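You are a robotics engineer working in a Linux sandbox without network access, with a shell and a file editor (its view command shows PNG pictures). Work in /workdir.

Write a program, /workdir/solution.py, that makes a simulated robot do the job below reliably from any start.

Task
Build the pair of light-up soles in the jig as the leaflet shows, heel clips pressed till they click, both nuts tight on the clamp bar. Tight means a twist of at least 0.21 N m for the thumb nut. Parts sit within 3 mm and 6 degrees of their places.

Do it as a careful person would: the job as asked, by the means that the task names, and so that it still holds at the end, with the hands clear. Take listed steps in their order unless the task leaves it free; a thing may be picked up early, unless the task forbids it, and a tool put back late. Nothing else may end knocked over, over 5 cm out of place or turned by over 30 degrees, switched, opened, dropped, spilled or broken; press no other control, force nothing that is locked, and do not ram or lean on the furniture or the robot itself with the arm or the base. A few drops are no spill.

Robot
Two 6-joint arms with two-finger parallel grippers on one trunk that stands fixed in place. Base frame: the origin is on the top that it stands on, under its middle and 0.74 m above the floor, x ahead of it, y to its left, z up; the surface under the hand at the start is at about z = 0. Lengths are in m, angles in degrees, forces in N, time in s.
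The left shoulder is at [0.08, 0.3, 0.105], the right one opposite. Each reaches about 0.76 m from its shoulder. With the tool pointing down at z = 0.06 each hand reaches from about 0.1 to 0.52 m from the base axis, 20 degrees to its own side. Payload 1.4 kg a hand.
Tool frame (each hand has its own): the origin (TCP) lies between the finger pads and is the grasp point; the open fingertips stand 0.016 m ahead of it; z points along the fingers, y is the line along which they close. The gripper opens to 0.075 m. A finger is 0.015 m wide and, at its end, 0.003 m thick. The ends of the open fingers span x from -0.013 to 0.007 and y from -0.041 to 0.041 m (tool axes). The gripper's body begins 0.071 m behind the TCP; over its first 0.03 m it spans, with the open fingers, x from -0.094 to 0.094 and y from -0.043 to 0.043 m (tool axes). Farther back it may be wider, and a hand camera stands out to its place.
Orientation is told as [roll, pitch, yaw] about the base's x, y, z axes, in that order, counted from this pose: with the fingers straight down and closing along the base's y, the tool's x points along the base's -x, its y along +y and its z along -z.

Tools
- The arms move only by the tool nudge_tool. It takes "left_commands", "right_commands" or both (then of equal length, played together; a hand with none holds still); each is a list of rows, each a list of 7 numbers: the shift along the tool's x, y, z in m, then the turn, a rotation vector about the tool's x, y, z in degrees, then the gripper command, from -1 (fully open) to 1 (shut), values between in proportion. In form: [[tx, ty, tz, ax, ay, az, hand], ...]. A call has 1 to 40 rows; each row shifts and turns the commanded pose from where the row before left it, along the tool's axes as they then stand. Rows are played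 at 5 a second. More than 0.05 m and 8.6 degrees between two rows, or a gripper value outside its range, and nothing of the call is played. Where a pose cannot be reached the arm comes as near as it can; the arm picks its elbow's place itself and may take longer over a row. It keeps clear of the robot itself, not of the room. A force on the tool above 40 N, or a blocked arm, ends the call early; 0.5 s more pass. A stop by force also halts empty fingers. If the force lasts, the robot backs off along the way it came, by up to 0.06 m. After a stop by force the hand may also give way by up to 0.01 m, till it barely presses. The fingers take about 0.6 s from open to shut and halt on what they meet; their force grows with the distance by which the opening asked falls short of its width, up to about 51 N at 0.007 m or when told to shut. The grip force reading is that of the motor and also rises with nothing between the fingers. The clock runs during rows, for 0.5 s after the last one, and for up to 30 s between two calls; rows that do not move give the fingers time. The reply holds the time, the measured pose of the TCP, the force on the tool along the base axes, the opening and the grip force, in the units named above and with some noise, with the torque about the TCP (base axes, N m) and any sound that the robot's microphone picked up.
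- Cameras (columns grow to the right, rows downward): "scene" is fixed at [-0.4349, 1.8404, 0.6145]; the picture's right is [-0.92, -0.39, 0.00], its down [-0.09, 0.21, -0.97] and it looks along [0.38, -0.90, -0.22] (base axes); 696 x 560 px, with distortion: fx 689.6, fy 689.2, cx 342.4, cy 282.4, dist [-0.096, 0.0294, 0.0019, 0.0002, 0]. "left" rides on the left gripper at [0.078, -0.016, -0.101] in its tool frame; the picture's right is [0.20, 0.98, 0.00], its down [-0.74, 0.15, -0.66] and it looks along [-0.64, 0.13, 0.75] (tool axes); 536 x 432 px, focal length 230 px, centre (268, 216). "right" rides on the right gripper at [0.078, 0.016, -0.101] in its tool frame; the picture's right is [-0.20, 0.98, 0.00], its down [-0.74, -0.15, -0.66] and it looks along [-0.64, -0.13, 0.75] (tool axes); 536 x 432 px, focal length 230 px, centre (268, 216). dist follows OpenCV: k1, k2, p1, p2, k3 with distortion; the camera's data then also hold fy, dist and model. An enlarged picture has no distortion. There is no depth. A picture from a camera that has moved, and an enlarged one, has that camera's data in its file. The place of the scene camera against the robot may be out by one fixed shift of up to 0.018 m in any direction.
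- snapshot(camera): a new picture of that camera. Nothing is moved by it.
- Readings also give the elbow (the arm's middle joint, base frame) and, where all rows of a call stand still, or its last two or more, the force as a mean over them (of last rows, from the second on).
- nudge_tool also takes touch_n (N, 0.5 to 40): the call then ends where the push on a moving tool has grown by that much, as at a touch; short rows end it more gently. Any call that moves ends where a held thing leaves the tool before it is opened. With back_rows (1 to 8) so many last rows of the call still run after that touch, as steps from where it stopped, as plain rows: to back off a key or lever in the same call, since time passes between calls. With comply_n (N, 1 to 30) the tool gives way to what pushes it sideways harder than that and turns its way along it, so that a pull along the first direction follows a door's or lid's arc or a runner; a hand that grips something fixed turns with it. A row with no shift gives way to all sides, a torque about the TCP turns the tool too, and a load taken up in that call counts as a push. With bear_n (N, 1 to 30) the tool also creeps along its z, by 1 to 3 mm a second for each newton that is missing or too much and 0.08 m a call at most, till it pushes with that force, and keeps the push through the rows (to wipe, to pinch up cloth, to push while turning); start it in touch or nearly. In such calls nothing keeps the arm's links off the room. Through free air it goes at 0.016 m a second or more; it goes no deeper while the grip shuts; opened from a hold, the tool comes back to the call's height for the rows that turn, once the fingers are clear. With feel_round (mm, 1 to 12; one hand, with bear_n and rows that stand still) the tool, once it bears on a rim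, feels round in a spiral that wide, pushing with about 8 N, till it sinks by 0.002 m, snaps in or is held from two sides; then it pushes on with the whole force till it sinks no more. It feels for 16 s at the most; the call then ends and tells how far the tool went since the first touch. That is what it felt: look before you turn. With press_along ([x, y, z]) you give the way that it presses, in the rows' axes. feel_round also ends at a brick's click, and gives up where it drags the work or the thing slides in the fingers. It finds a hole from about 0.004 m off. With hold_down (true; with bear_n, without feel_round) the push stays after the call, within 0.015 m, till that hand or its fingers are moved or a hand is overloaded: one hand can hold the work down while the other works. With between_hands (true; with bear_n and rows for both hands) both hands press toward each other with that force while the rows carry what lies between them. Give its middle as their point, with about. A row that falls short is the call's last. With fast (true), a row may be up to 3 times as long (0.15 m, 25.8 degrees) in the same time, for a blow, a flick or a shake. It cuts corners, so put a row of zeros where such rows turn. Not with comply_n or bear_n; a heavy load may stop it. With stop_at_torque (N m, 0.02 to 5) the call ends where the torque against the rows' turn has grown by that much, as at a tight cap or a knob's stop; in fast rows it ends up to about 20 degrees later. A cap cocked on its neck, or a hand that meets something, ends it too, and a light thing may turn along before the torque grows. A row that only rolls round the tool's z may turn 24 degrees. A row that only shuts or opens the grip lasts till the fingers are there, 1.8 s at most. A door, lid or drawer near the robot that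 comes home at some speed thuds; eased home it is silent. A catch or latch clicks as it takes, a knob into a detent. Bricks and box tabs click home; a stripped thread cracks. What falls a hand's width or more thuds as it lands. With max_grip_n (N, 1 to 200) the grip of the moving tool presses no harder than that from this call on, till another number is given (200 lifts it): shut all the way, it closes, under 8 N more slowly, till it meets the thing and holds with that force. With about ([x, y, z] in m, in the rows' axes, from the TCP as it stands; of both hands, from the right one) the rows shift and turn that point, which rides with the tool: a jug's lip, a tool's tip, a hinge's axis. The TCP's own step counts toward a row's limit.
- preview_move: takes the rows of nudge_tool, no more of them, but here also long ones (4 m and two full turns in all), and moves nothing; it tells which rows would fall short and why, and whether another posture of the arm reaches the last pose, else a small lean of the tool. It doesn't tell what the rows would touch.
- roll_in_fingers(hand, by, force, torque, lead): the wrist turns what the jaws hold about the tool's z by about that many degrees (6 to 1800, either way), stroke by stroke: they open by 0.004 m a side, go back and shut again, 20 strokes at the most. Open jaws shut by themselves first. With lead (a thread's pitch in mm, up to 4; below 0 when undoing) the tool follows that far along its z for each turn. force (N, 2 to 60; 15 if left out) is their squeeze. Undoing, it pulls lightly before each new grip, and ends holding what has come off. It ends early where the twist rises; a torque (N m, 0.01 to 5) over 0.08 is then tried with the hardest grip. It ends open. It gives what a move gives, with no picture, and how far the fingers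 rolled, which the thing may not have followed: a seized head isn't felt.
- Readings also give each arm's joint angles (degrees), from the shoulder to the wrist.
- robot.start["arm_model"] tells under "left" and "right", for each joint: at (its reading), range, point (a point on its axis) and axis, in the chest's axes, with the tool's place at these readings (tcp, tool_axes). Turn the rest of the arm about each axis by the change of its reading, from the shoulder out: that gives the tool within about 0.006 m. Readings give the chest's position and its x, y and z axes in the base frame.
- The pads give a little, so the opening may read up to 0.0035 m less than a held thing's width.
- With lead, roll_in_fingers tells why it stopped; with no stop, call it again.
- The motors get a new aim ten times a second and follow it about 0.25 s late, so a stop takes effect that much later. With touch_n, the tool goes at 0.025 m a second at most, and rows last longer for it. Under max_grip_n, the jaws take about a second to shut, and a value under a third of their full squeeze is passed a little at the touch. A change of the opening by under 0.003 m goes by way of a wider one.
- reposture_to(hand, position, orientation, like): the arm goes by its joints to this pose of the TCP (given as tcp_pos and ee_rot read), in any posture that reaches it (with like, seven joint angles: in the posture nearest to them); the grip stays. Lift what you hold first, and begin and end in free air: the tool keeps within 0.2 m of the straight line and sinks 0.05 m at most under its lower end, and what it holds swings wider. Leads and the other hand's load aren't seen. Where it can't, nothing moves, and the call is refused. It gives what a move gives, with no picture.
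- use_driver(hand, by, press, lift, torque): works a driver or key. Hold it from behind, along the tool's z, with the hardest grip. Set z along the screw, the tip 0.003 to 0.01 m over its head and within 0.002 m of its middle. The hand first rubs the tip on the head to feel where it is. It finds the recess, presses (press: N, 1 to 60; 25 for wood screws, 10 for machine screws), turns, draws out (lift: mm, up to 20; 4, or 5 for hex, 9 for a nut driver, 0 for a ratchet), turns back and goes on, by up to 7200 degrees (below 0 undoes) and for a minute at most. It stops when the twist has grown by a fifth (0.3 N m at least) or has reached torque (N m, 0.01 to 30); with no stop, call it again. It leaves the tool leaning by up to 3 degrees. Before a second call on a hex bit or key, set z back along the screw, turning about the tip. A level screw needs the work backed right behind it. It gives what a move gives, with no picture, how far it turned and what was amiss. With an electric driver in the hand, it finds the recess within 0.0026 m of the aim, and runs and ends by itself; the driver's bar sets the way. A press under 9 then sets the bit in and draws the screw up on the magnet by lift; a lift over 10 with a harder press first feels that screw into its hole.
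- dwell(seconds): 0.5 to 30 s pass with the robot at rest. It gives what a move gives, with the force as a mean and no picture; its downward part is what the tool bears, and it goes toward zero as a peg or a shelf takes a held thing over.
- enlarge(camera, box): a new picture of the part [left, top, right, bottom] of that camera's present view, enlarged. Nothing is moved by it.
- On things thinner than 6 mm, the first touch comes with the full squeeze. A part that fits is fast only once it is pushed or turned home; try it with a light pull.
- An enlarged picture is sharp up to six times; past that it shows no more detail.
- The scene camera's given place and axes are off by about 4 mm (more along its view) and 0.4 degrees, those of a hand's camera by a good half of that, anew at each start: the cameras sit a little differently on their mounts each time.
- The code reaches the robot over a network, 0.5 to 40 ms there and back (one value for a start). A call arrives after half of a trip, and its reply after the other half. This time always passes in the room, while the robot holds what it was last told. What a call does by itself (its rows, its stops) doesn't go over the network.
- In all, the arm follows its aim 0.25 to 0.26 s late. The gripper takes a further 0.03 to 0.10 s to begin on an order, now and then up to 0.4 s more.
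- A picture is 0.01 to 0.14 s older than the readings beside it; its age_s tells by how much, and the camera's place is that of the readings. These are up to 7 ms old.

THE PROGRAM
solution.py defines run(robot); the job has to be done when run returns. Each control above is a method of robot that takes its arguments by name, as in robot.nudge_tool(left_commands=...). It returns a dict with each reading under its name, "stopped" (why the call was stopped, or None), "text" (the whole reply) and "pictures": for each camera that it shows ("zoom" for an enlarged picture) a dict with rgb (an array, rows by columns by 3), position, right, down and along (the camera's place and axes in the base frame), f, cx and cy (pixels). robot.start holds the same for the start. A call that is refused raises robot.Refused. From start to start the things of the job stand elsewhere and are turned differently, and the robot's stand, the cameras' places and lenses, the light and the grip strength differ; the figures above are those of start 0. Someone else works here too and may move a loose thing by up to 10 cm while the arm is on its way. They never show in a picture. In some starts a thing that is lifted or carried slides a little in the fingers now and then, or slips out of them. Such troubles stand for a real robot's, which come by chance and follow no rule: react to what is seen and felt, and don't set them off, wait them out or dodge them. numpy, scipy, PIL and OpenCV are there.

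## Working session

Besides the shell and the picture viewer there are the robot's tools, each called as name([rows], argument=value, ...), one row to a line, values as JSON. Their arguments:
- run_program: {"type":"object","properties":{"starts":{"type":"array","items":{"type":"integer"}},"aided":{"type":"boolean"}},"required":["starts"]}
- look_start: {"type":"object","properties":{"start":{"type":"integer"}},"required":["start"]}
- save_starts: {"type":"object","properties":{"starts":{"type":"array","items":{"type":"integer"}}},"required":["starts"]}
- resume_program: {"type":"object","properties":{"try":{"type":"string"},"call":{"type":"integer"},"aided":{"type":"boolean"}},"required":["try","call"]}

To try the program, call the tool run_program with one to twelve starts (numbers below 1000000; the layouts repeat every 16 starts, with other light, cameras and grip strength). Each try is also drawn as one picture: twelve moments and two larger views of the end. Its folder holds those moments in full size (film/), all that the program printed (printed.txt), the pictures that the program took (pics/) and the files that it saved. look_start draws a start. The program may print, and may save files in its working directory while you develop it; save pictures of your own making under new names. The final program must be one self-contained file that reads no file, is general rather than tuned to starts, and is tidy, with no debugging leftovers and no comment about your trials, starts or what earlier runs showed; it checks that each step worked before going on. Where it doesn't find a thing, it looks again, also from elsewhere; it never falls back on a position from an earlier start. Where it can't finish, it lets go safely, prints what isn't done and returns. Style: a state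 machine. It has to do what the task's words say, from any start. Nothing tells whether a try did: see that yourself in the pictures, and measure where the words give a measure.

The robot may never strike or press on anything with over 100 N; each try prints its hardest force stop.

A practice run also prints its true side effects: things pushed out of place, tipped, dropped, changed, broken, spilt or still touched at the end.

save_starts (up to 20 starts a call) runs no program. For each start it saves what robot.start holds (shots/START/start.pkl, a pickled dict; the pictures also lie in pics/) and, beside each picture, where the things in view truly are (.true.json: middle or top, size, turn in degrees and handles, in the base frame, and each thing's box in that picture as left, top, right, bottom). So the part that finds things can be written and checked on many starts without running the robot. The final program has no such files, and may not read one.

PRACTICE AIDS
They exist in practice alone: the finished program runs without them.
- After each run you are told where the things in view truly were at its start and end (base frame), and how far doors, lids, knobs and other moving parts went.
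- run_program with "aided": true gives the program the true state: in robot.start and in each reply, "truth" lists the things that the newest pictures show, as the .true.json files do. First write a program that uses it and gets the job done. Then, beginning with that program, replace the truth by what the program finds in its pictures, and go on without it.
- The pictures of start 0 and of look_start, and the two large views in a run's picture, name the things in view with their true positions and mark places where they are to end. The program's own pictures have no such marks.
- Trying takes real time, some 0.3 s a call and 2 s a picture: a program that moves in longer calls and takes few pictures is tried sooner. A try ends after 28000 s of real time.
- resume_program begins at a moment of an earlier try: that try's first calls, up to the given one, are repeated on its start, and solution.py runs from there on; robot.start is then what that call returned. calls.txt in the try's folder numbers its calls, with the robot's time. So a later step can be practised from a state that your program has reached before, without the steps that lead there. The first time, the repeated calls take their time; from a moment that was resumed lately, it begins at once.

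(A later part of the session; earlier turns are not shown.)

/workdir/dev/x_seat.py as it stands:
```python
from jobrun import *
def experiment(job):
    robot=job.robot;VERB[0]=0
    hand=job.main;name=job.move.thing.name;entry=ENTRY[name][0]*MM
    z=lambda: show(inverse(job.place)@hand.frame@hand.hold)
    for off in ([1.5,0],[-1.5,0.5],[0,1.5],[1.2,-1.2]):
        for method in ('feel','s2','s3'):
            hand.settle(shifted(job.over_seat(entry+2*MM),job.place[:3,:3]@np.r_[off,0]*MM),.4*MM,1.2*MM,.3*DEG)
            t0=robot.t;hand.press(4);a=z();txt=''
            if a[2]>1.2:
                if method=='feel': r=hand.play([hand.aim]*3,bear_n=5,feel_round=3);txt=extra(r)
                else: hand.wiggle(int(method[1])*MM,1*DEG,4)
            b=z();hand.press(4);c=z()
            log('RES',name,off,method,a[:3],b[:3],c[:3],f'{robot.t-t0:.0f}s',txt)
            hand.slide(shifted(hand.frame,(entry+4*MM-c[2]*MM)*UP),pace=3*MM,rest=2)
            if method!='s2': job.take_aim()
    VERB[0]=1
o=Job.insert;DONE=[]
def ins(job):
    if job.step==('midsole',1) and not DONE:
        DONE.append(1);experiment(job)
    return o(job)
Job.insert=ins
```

```bash
cd /workdir; ls; ls src dev; wc -l src/*.py; cat solution.py
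```

```text
bak
dev
pics
runs
shots
solution.py
src
start0
tmp
dev:
__pycache__
an_fric.py
ba.py
ba_grp.py
ba_jig.py
ba_jig2.py
ba_parts.py
base.py
boot_jig.py
boot_parts.py
colstat.py
data.py
devrun.py
ed.py
ev.py
exp.py
explore.py
fing0.py
fing1.py
harvest.py
ins.py
jobrun.py
kin.py
kinfit0.py
kinfit1.py
kinfit2.py
layouts.py
leaf.py
ls_truth.py
models0.py
mont.py
off.py
rect.py
showlog.py
sm.sh
st.py
t_arm.py
t_cal0.py
t_cal1.py
t_j.py
t_lean.py
t_map.py
t_map2.py
t_miss.py
t_plan.py
t_reach.py
t_sag.py
t_small.py
t_survey.py
t_sv.py
t_sv2.py
t_sv3.py
t_sv4.py
t_why.py
t_x.py
v_load.py
v_spot.py
x_seat.py

src:
a_geom.py
b_vision.py
c_models.py
d_arm.py
e_hand.py
f_scene.py
g_bench.py
h_plan.py
i_job.py
   116 src/a_geom.py
   419 src/b_vision.py
   155 src/c_models.py
   179 src/d_arm.py
   284 src/e_hand.py
   145 src/f_scene.py
    97 src/g_bench.py
   208 src/h_plan.py
   527 src/i_job.py
  2130 total
import sys
sys.path.insert(0,'/workdir/dev')
from x_seat import *
base.TIGHT=0.9
base.MOST_TRIES=10
def run(robot):
    drive(robot)
```

```bash
cd /workdir; cat src/a*.py src/b*.py src/c*.py
```

```text
"""Builds a pair of light-up soles in the jig, in the order that the leaflet shows.

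The hand cameras do the measuring: the edges of known shapes are fitted to the pictures. That
tells where a loose part lies, how it sits in the fingers and where the hand truly is over the
jig. A state machine takes each part from the bench to its place and checks every step.
"""
import collections
import copy
import functools
import itertools

import cv2
import numpy as np
from scipy.interpolate import CubicSpline
from scipy.linalg import block_diag
from scipy.spatial.transform import Rotation

MM = 0.001
DEG = np.pi / 180
HANDS = ("left", "right")
UP = np.array([0.0, 0.0, 1.0])
TOOL_DOWN = np.diag([-1.0, 1.0, -1.0])


# ------------------------------------------------------------------------------------ geometry

def turn(vector):
    return cv2.Rodrigues(np.array(vector, float))[0]


def turn_vector(matrix):
    return Rotation.from_matrix(matrix[:3, :3]).as_rotvec()


def pose(rotation=None, position=(0, 0, 0)):
    result = np.eye(4)
    if rotation is not None:
        result[:3, :3] = rotation
    result[:3, 3] = position
    return result


def flat_pose(x, y, z=0.0, yaw=0.0):
    return pose(turn([0, 0, yaw]), (x, y, z))


def inverse(frame):
    return pose(frame[:3, :3].T, -frame[:3, :3].T @ frame[:3, 3])


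def apply(frame, points):
    return np.asarray(points) @ frame[:3, :3].T + frame[:3, 3]


def shifted(frame, offset):
    return pose(frame[:3, :3], frame[:3, 3] + offset)


def yaw_of(frame):
    return np.arctan2(frame[1, 0], frame[0, 0])


def tilt_of(frame):
    return np.arccos(np.clip(abs(frame[2, 2]), 0, 1))


def wrap(angle, period=2 * np.pi):
    return (angle + period / 2) % period - period / 2


def unit(vectors):
    return vectors / np.maximum(np.linalg.norm(vectors, axis=-1, keepdims=True), 1e-12)


def nearest_rotation(matrix):
    left, _, right = np.linalg.svd(np.asarray(matrix, float))
    return left @ right


def difference(start, end):
    """Shift and turn, along the common axes, that lead from one pose to another."""
    return np.r_[end[:3, 3] - start[:3, 3], turn_vector(end[:3, :3] @ start[:3, :3].T)]


def moved(frame, step):
    return pose(turn(step[3:]) @ frame[:3, :3], frame[:3, 3] + step[:3])


def smooth_loop(points, count):
    points = np.vstack([points, points[:1]]).astype(float)
    length = np.r_[0, np.cumsum(np.linalg.norm(np.diff(points, axis=0), axis=1))]
    return CubicSpline(length, points, bc_type="periodic")(np.arange(count) * length[-1] / count)


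def inset(loop, distance):
    """Moves an anticlockwise loop inward."""
    along = unit(np.roll(loop, -1, 0) - np.roll(loop, 1, 0))
    return loop + np.c_[-along[:, 1], along[:, 0]] * np.reshape(distance, (-1, 1))


def rounded_box(length, width, radius, centre=(0, 0), steps=6):
    corners = []
    for quarter, (sx, sy) in enumerate([(1, 1), (-1, 1), (-1, -1), (1, -1)]):
        angle = (quarter + np.linspace(0, 1, steps + 1)) * np.pi / 2
        middle = [sx * (length / 2 - radius), sy * (width / 2 - radius)]
        corners.append(middle + radius * np.c_[np.cos(angle), np.sin(angle)])
    return np.vstack(corners) + centre


def circle(diameter, centre=(0, 0), steps=24):
    angle = np.arange(steps) * 2 * np.pi / steps
    return diameter / 2 * np.c_[np.cos(angle), np.sin(angle)] + centre


def mirrored(loop, sign):
    return loop if sign > 0 else (loop * [1, -1])[::-1]


# -------------------------------------------------------------------------------------- shapes

TOP, FOOT, LIGHT_PAINT, DARK_PAINT, SHINY = range(5)
COLOURS = ("bench", "slate", "lilac", "white", "green", "black", "orange", "blue", "pink", "red",
           "gold", "brass", "steel")


class Solid:
    """Height maps of the top and the underside of a body, for testing lines of sight."""
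    CELL = 0.5

    def __init__(self, layers):
        points = np.vstack([loop for loop, _, _ in layers])
        self.low = np.r_[points.min(0) - 1, min(layer[1] for layer in layers)]
        self.high = np.r_[points.max(0) + 1, max(layer[2] for layer in layers)]
        size = np.ceil((self.high - self.low)[:2] / self.CELL).astype(int) + 1
        self.bottom = np.full(size[::-1], 1.0, np.float32)
        self.top = np.zeros(size[::-1], np.float32)
        for loop, bottom, top in layers:
            corners = [np.round((loop - self.low[:2]) / self.CELL * 16).astype(np.int32)]
            cv2.fillPoly(self.bottom, corners, float(bottom), shift=4)
            cv2.fillPoly(self.top, corners, float(top), shift=4)
        empty = cv2.dilate((self.top <= self.bottom).astype(np.uint8), np.ones((3, 3))) > 0
        self.top = cv2.erode(self.top, np.ones((3, 3)))
        self.top[empty] = -1

    def contains(self, points):
        cell = np.round((points[..., :2] - self.low[:2]) / self.CELL).astype(int)
        col = np.clip(cell[..., 0], 0, self.top.shape[1] - 1)
        row = np.clip(cell[..., 1], 0, self.top.shape[0] - 1)
        return (points[..., 2] > self.bottom[row, col]) & (points[..., 2] < self.top[row, col])

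    def hides(self, points, eye):
        ray = eye - points
        ray[np.abs(ray) < 1e-6] = 1e-6
        first, second = (self.low - points) / ray, (self.high - points) / ray
        enter = np.maximum(np.minimum(first, second).max(1), 0.5 / np.linalg.norm(ray, axis=1))
        leave = np.minimum(np.maximum(first, second).min(1), 1)
        hit = enter < leave
        along = enter[hit, None] + (leave - enter)[hit, None] * np.linspace(0.01, 0.99, 28)
        hit[hit] = self.contains(points[hit, None] + along[..., None] * ray[hit, None]).any(1)
        return hit


class Shape:
    """A body as a camera sees it: points along its edges. It is described in millimetres.

    Each row of `edges` holds a point, the tangent, the direction into the face of known colour,
    the kind of edge, the colour and the length of edge that the point stands for.
    """

    def __init__(self, colour, outline, height, spacing=2.0):
        self.colour, self.outline, self.spacing = colour, outline, spacing
        self.height, self.radius = height * MM, np.linalg.norm(outline, axis=1).max() * MM
        self.edges = np.zeros((0, 12))
        self.walls, self.solids, self.layers = [], [], []
        self.roughness = 0.2 * MM

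    def edge(self, loop, z, kind=TOP, colour=None, closed=True):
        """Adds a level edge; its face lies to the left of the way in which it runs."""
        ends = np.vstack([loop, loop[:1]]) if closed else np.asarray(loop)
        length = np.r_[0, np.cumsum(np.linalg.norm(np.diff(ends, axis=0), axis=1))]
        count = max(3, int(round(length[-1] / self.spacing)))
        at = (np.arange(count) + 0.5) * length[-1] / count

        def point(offset):
            return np.c_[np.interp(at + offset, length, ends[:, 0]),
                         np.interp(at + offset, length, ends[:, 1])]

        tangent = np.c_[unit(point(0.3) - point(-0.3)), np.zeros(count)]
        inward = np.tile(UP, (count, 1)) if kind == FOOT else np.cross(UP, tangent)
        tags = [kind, COLOURS.index(colour or self.colour), length[-1] / count]
        rows = np.c_[point(0), np.full(count, z), tangent, inward, np.tile(tags, (count, 1))]
        self.edges = np.vstack([self.edges, rows])

    def line(self, start, end, inward):
        """Adds a straight edge in any direction."""
        count = max(2, int(np.linalg.norm(end - start) / self.spacing))
        tags = [*unit(end - start), *inward, TOP, COLOURS.index(self.colour), self.spacing]
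        self.edges = np.vstack([self.edges, [[*(start + share * (end - start)), *tags]
                                             for share in np.linspace(0.15, 0.8, count)]])

    def wall(self, loop, bottom, top, colour=None, closed=True):
        """Adds an upright wall, whose outline depends on where it is seen from."""
        self.walls.append((loop, bottom, top, COLOURS.index(colour or self.colour), closed))

    def block(self, loop, bottom, top):
        self.edge(loop, top)
        self.edge(loop, bottom, FOOT)
        self.wall(loop, bottom, top)

    def solid(self, *layers):
        """Adds matter from layers (loop, underside, top), later ones drawn over earlier ones."""
        self.layers += layers
        self.solids.append(Solid(layers))

    def edges_seen_from(self, eye):
        edges = self.edges
        outward = np.cross(edges[:, 3:6], UP)
        facing = np.sum(outward * unit(eye - edges[:, :3]), 1)
        rows = [edges[np.where(edges[:, 9] == FOOT, facing > 0.12, eye[2] > edges[:, 2])]]
        for loop, bottom, top, colour, closed in self.walls:
            along = unit(np.roll(loop, -1, 0) - loop)
            front = np.sum(np.c_[along[:, 1], -along[:, 0]] * (eye[:2] - loop), 1) > 0
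            for i in np.flatnonzero(front != np.roll(front, 1)):
                before = along[i - 1]
                convex = before[0] * along[i, 1] - before[1] * along[i, 0] > 0
                if convex and (closed or 0 < i < len(loop) - 1):
                    inward = along[i] if front[i] else -before
                    inward = unit(inward + 0.5 * np.array([-along[i, 1], along[i, 0]]))
                    count = max(2, int((top - bottom) / self.spacing))
                    heights = bottom + (top - bottom) * np.linspace(0.15, 0.85, count)
                    rows.append([[*loop[i], z, *UP, *inward, 0, FOOT, colour, self.spacing]
                                 for z in heights])
        return np.vstack(rows)


# -------------------------------------------------------------------------------------- vision

BENCH_CHROMA = np.array([-0.38, 0.08])
NEARBY = tuple(itertools.product((0, 3, -3), repeat=2))


def ramp(values, low, high):
    return np.clip((values - low) / (high - low), 0, 1)


def chroma(rgb):
    logs = np.log(np.maximum(rgb, 0) + 6.0)
    return logs[..., 0] - logs[..., 1], logs[..., 2] - logs[..., 1]


def bench_colour(rgb):
    """The colour of the bench top in a picture; None if too little of it shows."""
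    pixels = cv2.blur(rgb, (3, 3))[::3, ::3].reshape(-1, 3).astype(np.float32)
    tints = np.stack(chroma(pixels), 1)
    centre = BENCH_CHROMA
    for radius in (0.16, 0.12, 0.09, 0.07):
        near = np.linalg.norm(tints - centre, axis=1) < radius
        if near.sum() < 400:
            return None
        centre = np.median(tints[near], 0)
    return np.median(pixels[near], 0)


def likeness(colour, rgb, bench):
    """How much pixels look like the named colour (0 to 1), given the colour of the bench."""
    cast = (np.array(chroma(bench)) - BENCH_CHROMA).tolist()
    red, blue = chroma(rgb)
    red, blue = red - cast[0], blue - cast[1]
    light = rgb[..., 1] / float(bench[1])
    grey = (ramp(red, -0.27, -0.19) * ramp(red, 0.16, 0.08)
            * ramp(blue, 0.30, 0.22) * ramp(blue, -0.25, -0.12))
    if colour == "bench":
        return (ramp(red, -0.2, -0.28) * ramp(red, -0.75, -0.6)
                * ramp(blue, -0.12, -0.03) * ramp(blue, 0.3, 0.2))
    if colour == "slate":
        return grey * ramp(light, 1.3, 1.0)
    if colour == "white":
        return grey * ramp(light, 0.45, 0.8)
    if colour == "black":
        return ramp(light, 0.7, 0.5) * np.maximum(grey, ramp(light, 0.3, 0.2))
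    if colour == "steel":
        return ramp(red, -0.3, -0.2) * ramp(red, 0.35, 0.2) * ramp(blue, -0.4, -0.2)
    if colour == "lilac":
        return ramp(blue, 0.16, 0.3) * ramp(red, -0.25, -0.1)
    if colour == "green":
        return ramp(blue, -0.08, -0.2) * ramp(red, -0.3, -0.45)
    if colour == "blue":
        return ramp(blue, 0.2, 0.32) * ramp(red, -0.25, -0.42)
    if colour == "pink":
        return (ramp(red, 0.04, 0.13) * ramp(red, 0.75, 0.6)
                * ramp(blue, -0.08, 0.02) * ramp(blue - red, 0.2, 0.1))
    if colour == "red":
        return ramp(red, 0.4, 0.6) * ramp(blue, -0.45, -0.3)
    if colour == "orange":
        return ramp(blue, -0.3, -0.5) * ramp(red, 0.33, 0.43)
    brass = ramp(blue, -0.25, -0.5)
    return brass if colour == "brass" else brass * ramp(red, 0.48, 0.38) * ramp(red, -0.45, -0.3)


class Picture:
    """A camera's picture; `free` marks the pixels that the gripper does not cover."""

    def __init__(self, shot, bench):
        self.rgb = shot["rgb"]
        self.focal = shot["f"]
        self.centre = np.array([shot["cx"], shot["cy"]]) - 0.5
        self.size = np.array(self.rgb.shape[1::-1])
        self.bench = bench
        self.free = np.ones(self.rgb.shape[:2], np.uint8)

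    def mask(self, colour):
        smooth = cv2.GaussianBlur(self.rgb.astype(np.float32), (0, 0), 0.6)
        return likeness(colour, smooth, self.bench) > 0.5

    def bare(self):
        return self.mask("bench")

    def project(self, points):
        return self.focal * points[..., :2] / np.maximum(points[..., 2:], 1e-3) + self.centre

    def rays(self, pixels):
        flat = (np.asarray(pixels, float) - self.centre) / self.focal
        return np.concatenate([flat, np.ones_like(flat[..., :1])], -1)

    def shows(self, pixels, margin=2):
        inside = ((pixels > margin) & (pixels < self.size - 1 - margin)).all(-1)
        cell = np.clip(pixels.round(), 0, self.size - 1).astype(int)
        return inside & (self.free[cell[..., 1], cell[..., 0]] > 0)

    def sample(self, pixels):
        return cv2.remap(self.rgb.astype(np.float32), pixels.astype(np.float32), None,
                         cv2.INTER_LINEAR, borderMode=cv2.BORDER_REPLICATE)

    def cover(self, points, margin):
        hull = cv2.convexHull(self.project(points).round().clip(-9000, 9000).astype(np.int32))
        cv2.fillConvexPoly(self.free, hull, 0)
        cv2.polylines(self.free, [hull], True, 0, max(1, int(2 * margin * self.focal)))

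    def match_edges(self, edges, reach):
        """Looks across each edge for the step in colour that belongs to it.

        Gives the pixel that was found, the direction of the search and the strength of the find.
        """
        pixel = self.project(edges[:, :3])
        along = unit(self.project(edges[:, :3] + 1e-4 * edges[:, 3:6]) - pixel)
        across = np.c_[along[:, 1], -along[:, 0]]
        inward = self.project(edges[:, :3] + 1e-4 * edges[:, 6:9]) - pixel
        across *= -np.sign(np.sum(across * inward, 1) + 1e-12)[:, None]
        limit = np.clip(reach * self.focal / edges[:, 2], 1.6, 28)
        span = int(np.ceil(limit.max())) + 3
        offsets = np.arange(-span, span + 0.1, 0.5)
        line = pixel[:, None] + offsets[None, :, None] * across[:, None]
        rgb = sum(self.sample(line + side * along[:, None]) for side in (-1.2, 0, 1.2)) / 3
        inner, outer = rgb[:, :-6], rgb[:, 6:]
        slope = rgb[:, 4:-2] - rgb[:, 2:-4]
        steep = np.linalg.norm(slope, axis=2)
        darker = ramp((inner - outer).sum(2) / (inner.sum(2) + 30), 0.0, 0.05)
        score = np.zeros_like(steep)
        for colour in np.unique(edges[:, 10]).astype(int):
            rows = edges[:, 10] == colour
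            like = likeness(COLOURS[colour], rgb[rows], self.bench)
< truncated lines 363-381 >
... -0.25, 0.25)
        found = pixel + (offsets[best] + fine)[:, None] * across
        return found, across, score[rows, best] * self.shows(found)


def visible_edges(bodies, others):
    """The edge points of bodies (shape, pose in the camera) that nothing hides, in the camera."""
    rows = []
    for shape, frame in bodies:
        edges = shape.edges_seen_from(inverse(frame)[:3, 3] / MM)
        edges[:, :3] = apply(frame, edges[:, :3] * MM)
        edges[:, 3:6] = edges[:, 3:6] @ frame[:3, :3].T
        edges[:, 6:9] = edges[:, 6:9] @ frame[:3, :3].T
        rows.append(edges)
    edges = np.vstack(rows)
    edges = edges[(edges[:, 2] > 0.02) & (np.abs(edges[:, :2]).max(1) < 1.3 * edges[:, 2])]
    for shape, frame in list(bodies) + list(others):
        back = inverse(frame)
        for solid in shape.solids:
            edges = edges[~solid.hides(apply(back, edges[:, :3]) / MM, back[:3, 3] / MM)]
    return edges


class Fit:
    """The outcome of `fit_edges`.

    `frame` is where the pivot is seen from the camera; `step` is its shift and turn, in its own
    frame, and `spread` their covariance. `seen` is the length of
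    edge in view (mm) and `support` the part of it that was found where it belongs.
    """

    def __init__(self, pivot, step, spread, seen, support):
        self.frame = pivot @ moved(np.eye(4), step)
        self.step, self.spread, self.seen, self.support = step, spread, seen, support


def fit_edges(pictures, bodies, pivot, doubt, reach, others=(), start=None):
    """Moves bodies, as one, till their edges lie on those in pictures taken from one place.

    `doubt` holds the six standard deviations of their pose in the frame `pivot`, `reach` is how
    far off their edges may be at first, and `others` are bodies that may hide them.
    """
    prior = np.diag(1 / np.square(doubt))
    step = np.zeros(6) if start is None else np.array(start, float)
    to_pivot, weight, seen, support = inverse(pivot), prior, 0.0, 0.0
    pictures = sorted(pictures, key=lambda picture: -picture.focal)
    reaches = [reach]
    while reaches[-1] > 1.2 * MM:
        reaches.append(reaches[-1] * 0.62)
    for reach in reaches + [1.0 * MM]:
        change = pivot @ moved(np.eye(4), step) @ to_pivot
        edges = visible_edges([(shape, change @ frame) for shape, frame in bodies], others)
        matches, seen = [], 0.0
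        for picture in pictures:
            mine = picture.shows(picture.project(edges[:, :3]), 4)
            if mine.any():
                found, across, strength = picture.match_edges(edges[mine], reach)
                matches.append(np.c_[
                    apply(to_pivot @ inverse(change), edges[mine, :3]), picture.rays(found)[:, :2],
                    across, strength, edges[mine, 11], np.full(mine.sum(), picture.focal)])
            edges = edges[~mine]
        if not matches:
            return Fit(pivot, step, np.linalg.inv(prior), 0.0, 0.0)
        matches = np.vstack(matches)
        local, ray, across = matches[:, :3], matches[:, 3:5], matches[:, 5:7]
        strength, length, focal = matches[:, 7:].T
        for _ in range(4):
            turned = local @ turn(step[3:]).T
            point = apply(pivot, turned + step[:3])
            flat = point[:, :2] / point[:, 2:]
            miss = np.sum((ray - flat) * across, 1) * point[:, 2]
            normal = np.c_[across, -np.sum(across * flat, 1)] @ pivot[:3, :3]
            slopes = np.c_[normal, np.cross(turned, normal)]
            noise = np.hypot(bodies[0][0].roughness, 0.3 * point[:, 2] / focal)
            scale = np.maximum(1.5 * noise, 0.4 * reach)
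            trust = ramp(strength, 0.08, 0.5) / (1 + (miss / scale) ** 2) ** 2
            weights = trust * length / 8 / np.maximum(noise, 0.25 * reach) ** 2
            weight = prior + slopes.T @ (slopes * weights[:, None])
            step = step + np.linalg.solve(weight, slopes.T @ (weights * miss) - prior @ step)
        seen = length.sum()
        support = length[(strength > 0.15) & (np.abs(miss) < 2.5 * noise)].sum() / seen
    return Fit(pivot, step, np.linalg.inv(weight), seen, support)


def fit_with_care(pictures, bodies, pivot, doubt, reach, others=(), shifts=NEARBY):
    """As `fit_edges`, but a poor fit is tried again from some shifted poses."""
    best = fit_edges(pictures, bodies, pivot, doubt, reach, others)
    for x, y in shifts:
        if best.support > 0.92:
            break
        start = [x * MM, y * MM, 0, 0, 0, 0]
        fit = fit_edges(pictures, bodies, pivot, doubt, 2 * MM, others, start)
        best = fit if fit.support > best.support + 0.02 else best
    return best


def blobs(picture, colour, smallest=12):
    """The patches of a colour: for each its pixels and the share of bench around it."""
    mask = (picture.mask(colour) & picture.free).astype(np.uint8)
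    if colour in ("black", "white", "slate"):
        mask = cv2.morphologyEx(mask, cv2.MORPH_OPEN, np.ones((3, 3)))
    count, labels, stats, _ = cv2.connectedComponentsWithStats(
        cv2.morphologyEx(mask, cv2.MORPH_CLOSE, np.ones((3, 3))))
    for label, (left, top, width, height, area) in enumerate(stats[1:], 1):
        if area >= smallest:
            corner = np.maximum([left - 6, top - 6], 0)
            box = np.s_[corner[1]:top + height + 6, corner[0]:left + width + 6]
            pixels = np.argwhere(labels[box] == label)[:, ::-1].astype(np.int32)
            hull = cv2.fillConvexPoly(np.zeros_like(mask[box]), cv2.convexHull(pixels), 1)
            ring = cv2.dilate(hull, np.ones((11, 11))) > cv2.dilate(hull, np.ones((5, 5)))
            ring &= picture.free[box] > 0
            yield pixels + corner, picture.bare[box][ring].mean() if ring.any() else 0.0


def on_plane(picture, camera, pixels, height):
    """Where the lines of sight through pixels meet a level plane."""
    rays = picture.rays(pixels) @ camera[:3, :3].T
    return camera[:3, 3] + rays * ((height - camera[2, 3]) / np.minimum(rays[..., 2:], -1e-3))


def plan_view(picture, camera, centre, height, cells, cell):
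    """A level plane as seen from above: its colours, which cells show, and where they are."""
    steps = (np.arange(2 * cells + 1) - cells) * cell
    grid = np.stack([*np.meshgrid(centre[0] + steps, centre[1] + steps),
                     np.full((len(steps), len(steps)), height)], -1)
    points = apply(inverse(camera), grid)
    pixels = picture.project(points).clip(-9000, 9000)
    return picture.sample(pixels), picture.shows(pixels, 0) & (points[..., 2] > 0.01), grid


def match_outline(picture, camera, shape, centre, base, leeway, yaws):
    """Slides and turns a shape's silhouette over the picture near a point of a level plane.

    Gives for each yaw the best match as (score up to 1, pose).
    """
    cell = np.clip(shape.radius / 30, 1 * MM, 4 * MM)
    top = base + shape.height
    sweep = (camera[:2, 3] - centre[:2]) * shape.height / (camera[2, 3] - base)
    half = int((shape.radius + np.linalg.norm(sweep)) / cell) + 5
    rgb, shown, grid = plan_view(picture, camera, centre, top, half + int(leeway / cell), cell)
    like = (likeness(shape.colour, rgb, picture.bench) * shown).astype(np.float32)
    inside = (like - likeness("bench", rgb, picture.bench) * shown).astype(np.float32)
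    results = []
    for yaw in yaws:
        outline = shape.outline * MM @ turn([0, 0, yaw])[:2, :2].T
        template = np.zeros((2 * half + 1, 2 * half + 1), np.uint8)
        for share in np.linspace(0, 1, 9):
            corners = ((outline + share * sweep) / cell + half) * 16
            cv2.fillPoly(template, [corners.round().astype(np.int32)], 1, shift=4)
        ring = cv2.dilate(template, np.ones((9, 9))) - template
        scores = (cv2.matchTemplate(inside, template.astype(np.float32), cv2.TM_CCORR)
                  - cv2.matchTemplate(like, ring.astype(np.float32), cv2.TM_CCORR))
        _, score, _, (col, row) = cv2.minMaxLoc(scores / template.sum())
        results.append((score, flat_pose(*grid[row + half, col + half, :2], base, yaw)))
    return results


# --------------------------------------------------------------------------- the parts and the jig
# Each shape has its origin under its middle and its x toward the toe; sizes are in millimetres.

SOLE = smooth_loop([
    (-84.0, 0.0), (-83.2, -9.4), (-80.3, -18.3), (-73.7, -24.6), (-65.2, -28.4), (-55.9, -29.5),
    (-46.5, -29.5), (-37.1, -28.8), (-27.7, -28.3), (-18.2, -28.1), (-8.9, -29.0), (0.3, -30.4),
    (9.5, -32.3), (18.7, -34.3), (28.1, -35.7), (37.5, -36.5), (47.0, -36.1), (56.4, -34.7),
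    (65.6, -31.6), (73.8, -26.4), (80.1, -18.9), (83.4, -9.6), (83.9, 0.0), (82.1, 9.2),
    (78.2, 17.6), (72.1, 24.6), (64.5, 29.7), (56.0, 33.0), (46.9, 35.3), (37.5, 36.4),
    (28.0, 36.3), (18.5, 35.3), (9.2, 33.7), (0.0, 32.3), (-9.1, 31.1), (-18.2, 30.1),
    (-27.6, 29.5), (-37.1, 29.3), (-46.5, 29.5), (-55.9, 29.4), (-65.1, 28.0), (-73.4, 24.2),
    (-79.7, 18.0), (-83.0, 9.4)], 176)
LETTERS = {
    1: [[(50, 37), (-50, 37), (-50, -37), (-34, -37), (-34, 16), (50, 16)]],
    -1: [[(50, 46), (-50, 46), (-50, 25), (-12, 25), (-12, 1), (-50, -23), (-50, -46), (-8, -19),
          (-3, -30), (7, -39), (21, -42), (37, -36), (46, -23), (50, -5)],
         [(34, 25), (34, -5), (29, -17), (20, -21), (9, -17), (4, -5), (4, 25)]]}
SLOT = 54.5
PLATE_TOP, POST_TOP, BAR_TOP, STUD_TOP = 12.0, 40.5, 52.3, 66.3
STUD = np.array([35.0, 122.0])
MIDSOLE_TOP = 20.0
POCKETS = {"light module": (-54.8, 32, 28, 3.1), "arch shank": (-12.9, 36, 18, 4.0),
           "gel pad": (40.0, 34, 44, 14.1)}


def add_letter(shape, side, centre, size, z, kind):
    for loop in LETTERS[side]:
        shape.edge(np.array(loop) * size / 100 + centre, z, kind)


def jig_shape():
    plate = rounded_box(209, 289, 0.5, steps=2)
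    jig = Shape("slate", plate, PLATE_TOP, spacing=3.0)
    jig.edge(plate, PLATE_TOP - 0.6)
    jig.edge(plate, 0, FOOT)
    jig.solid((plate, 0, PLATE_TOP - 0.6))
    for side, middle, size in ((1, (0.15, 53.55), 32.9), (-1, (0.0, -54.65), 28.2)):
        jig.edge(mirrored(SOLE + [0, SLOT], side), PLATE_TOP + 0.2, LIGHT_PAINT)
        add_letter(jig, side, middle, size, PLATE_TOP + 0.2, LIGHT_PAINT)
        for end in (92, -92):
            jig.edge(circle(8.1, (end, side * 132)), PLATE_TOP + 1.1, LIGHT_PAINT)
        stud = STUD * [1, side]
        jig.edge(circle(22.2, stud), POST_TOP - 0.3, LIGHT_PAINT)
        jig.solid((circle(22, stud), PLATE_TOP, POST_TOP - 0.3))
        jig.solid((circle(8, stud), POST_TOP, STUD_TOP))
    return jig


def outsole_shape(side):
    outline = mirrored(inset(SOLE, 0.15), side)
    hollow = inset(outline, 2.6)
    outsole = Shape("lilac", outline, 11)
    outsole.edge(outline, 11)
    outsole.edge(outline, 0, FOOT)
    outsole.edge(hollow[::-1], 11)
    outsole.solid((outline, 0, 11), (hollow, 0, 3.2))
    middle, size = ((36.9, -1.05), 21.6) if side > 0 else ((36.85, -0.2), 20.8)
    add_letter(outsole, side, middle, size, 3.35, LIGHT_PAINT)
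    return outsole


def midsole_shape(side):
    outline, top = inset(SOLE, 0.12), MIDSOLE_TOP
    front, back = np.arange(45, 132), np.r_[132:176, 0:45]
    rim = inset(outline, 3.05)[front][::-1]
    midsole = Shape("white", mirrored(outline, side), top)
    midsole.edge(mirrored(outline[back], side), top, closed=False)
    midsole.edge(mirrored(outline[front], side), top + 2.9, closed=False)
    midsole.edge(mirrored(rim, side), top + 2.9, closed=False)
    midsole.edge(mirrored(outline, side), 8, FOOT)
    layers = [(outline, 8, top), (inset(outline, 4), 0, top),
              (np.vstack([outline[front], rim]), 8, top + 2.9)]
    for x, length, width, radius in POCKETS.values():
        pocket = rounded_box(length + 1, width + 1, radius + 0.55, (x, -0.5))
        midsole.edge(mirrored(pocket, side)[::-1], top)
        layers.append((pocket, 0, top - 12))
    midsole.solid(*[(mirrored(loop, side), low, high) for loop, low, high in layers])
    middle, size = ((14.5, -0.67), 10.4) if side > 0 else ((14.55, 0.17), 10.05)
    add_letter(midsole, side, middle, size, top, DARK_PAINT)
    return midsole


def block_shape(colour, outline, height, spacing=1.5):
    block = Shape(colour, outline, height, spacing)
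    block.block(outline, 0, height)
    block.solid((outline, 0, height))
    return block


def insole_shape(side):
    insole = block_shape("pink", mirrored(inset(SOLE, 4.4), side), 4.2, 2.0)
    add_letter(insole, side, (-53.8, 6.65), 12, 4.2, DARK_PAINT)
    return insole


def insert_shape(name, colour):
    scale = 0.987 if name == "gel pad" else 0.993
    return block_shape(colour, scale * rounded_box(*POCKETS[name][1:]), 11.4)


def clip_shape():
    half = inset(SOLE, -np.interp(range(176), [10, 24], [3.4, 3.7]))[:25] + [67, 0]
    arc = np.vstack([(half[1:] * [1, -1])[::-1], half])
    along = unit(np.gradient(arc, axis=0))
    inward = np.c_[-along[:, 1], along[:, 0]]
    wall, ledge = np.vstack([arc, (arc + 2.8 * inward)[::-1]]), (arc + 6.0 * inward)[::-1]
    clip = Shape("blue", np.vstack([arc, (arc + 4 * inward)[::-1]]), 18.8, spacing=1.5)
    clip.edge(wall, 18.8)
    clip.edge(arc, -0.3, FOOT, closed=False)
    clip.wall(wall, 0, 18.8)
    clip.edge(ledge, 7.2, closed=False)
    clip.solid((np.vstack([arc, ledge]), 4.6, 7.2), (wall, 0, 18.8))
    return clip


def bar_shape():
    bar = block_shape("red", rounded_box(276, 27.9, 0.5, steps=2), 11.6, 2.5)
    for end in (1, -1):
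        bar.edge(circle(9.3, (end * STUD[1], 0))[::-1], 11.6)
    return bar


def nut_shape():
    rim = circle(29.1, steps=36)
    nut = Shape("brass", rim, 16, spacing=1.0)
    nut.edge(rim, 16, SHINY)
    nut.edge(circle(8.5)[::-1], 16, SHINY)
    nut.edge(rim, 5.3, FOOT)
    nut.wall(rim, 5.3, 16)
    nut.solid((rim, 5.3, 16), (circle(16), 0, 16))
    nut.colour, nut.roughness = "gold", 0.35 * MM
    return nut


def fingers_shape():
    """The outlines that a hand's camera sees of its fingers, wide open, in the grip frame."""
    outer = [(-5.73, 24.43, 67.9), (-5.57, 7.58, 27.17), (-5.47, 2.82, 0.04)]
    inner = [(-5.29, 0.17, -0.25), (5.63, 0.09, 0.08), (18.48, 0.12, 14.33), (45.6, 1.95, 44.45)]
    fingers = Shape("slate", circle(80), 70)
    for side in (1, -1):
        corners = (np.array(outer + inner) + [0, 37.5, 0]) * [1, side, 1]
        for i, (start, end) in enumerate(zip(corners, corners[1:])):
            inward = (0, 0, 1) if i == 2 else (0, -side if i < 2 else side, 0)
            fingers.line(start, end, inward)
    return fingers


SHAPES = {("jig", 0): jig_shape(), ("heel clip", 0): clip_shape(), ("clamp bar", 0): bar_shape(),
          ("thumb nut", 0): nut_shape(), ("fingers", 0): fingers_shape()}
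SHAPES.update({(name, 0): insert_shape(name, colour)
               for name, colour in zip(POCKETS, ("green", "black", "orange"))})
SHAPES.update({(name, side): build(side) for side in (1, -1) for name, build in
               (("outsole", outsole_shape), ("midsole", midsole_shape), ("insole", insole_shape))})
```

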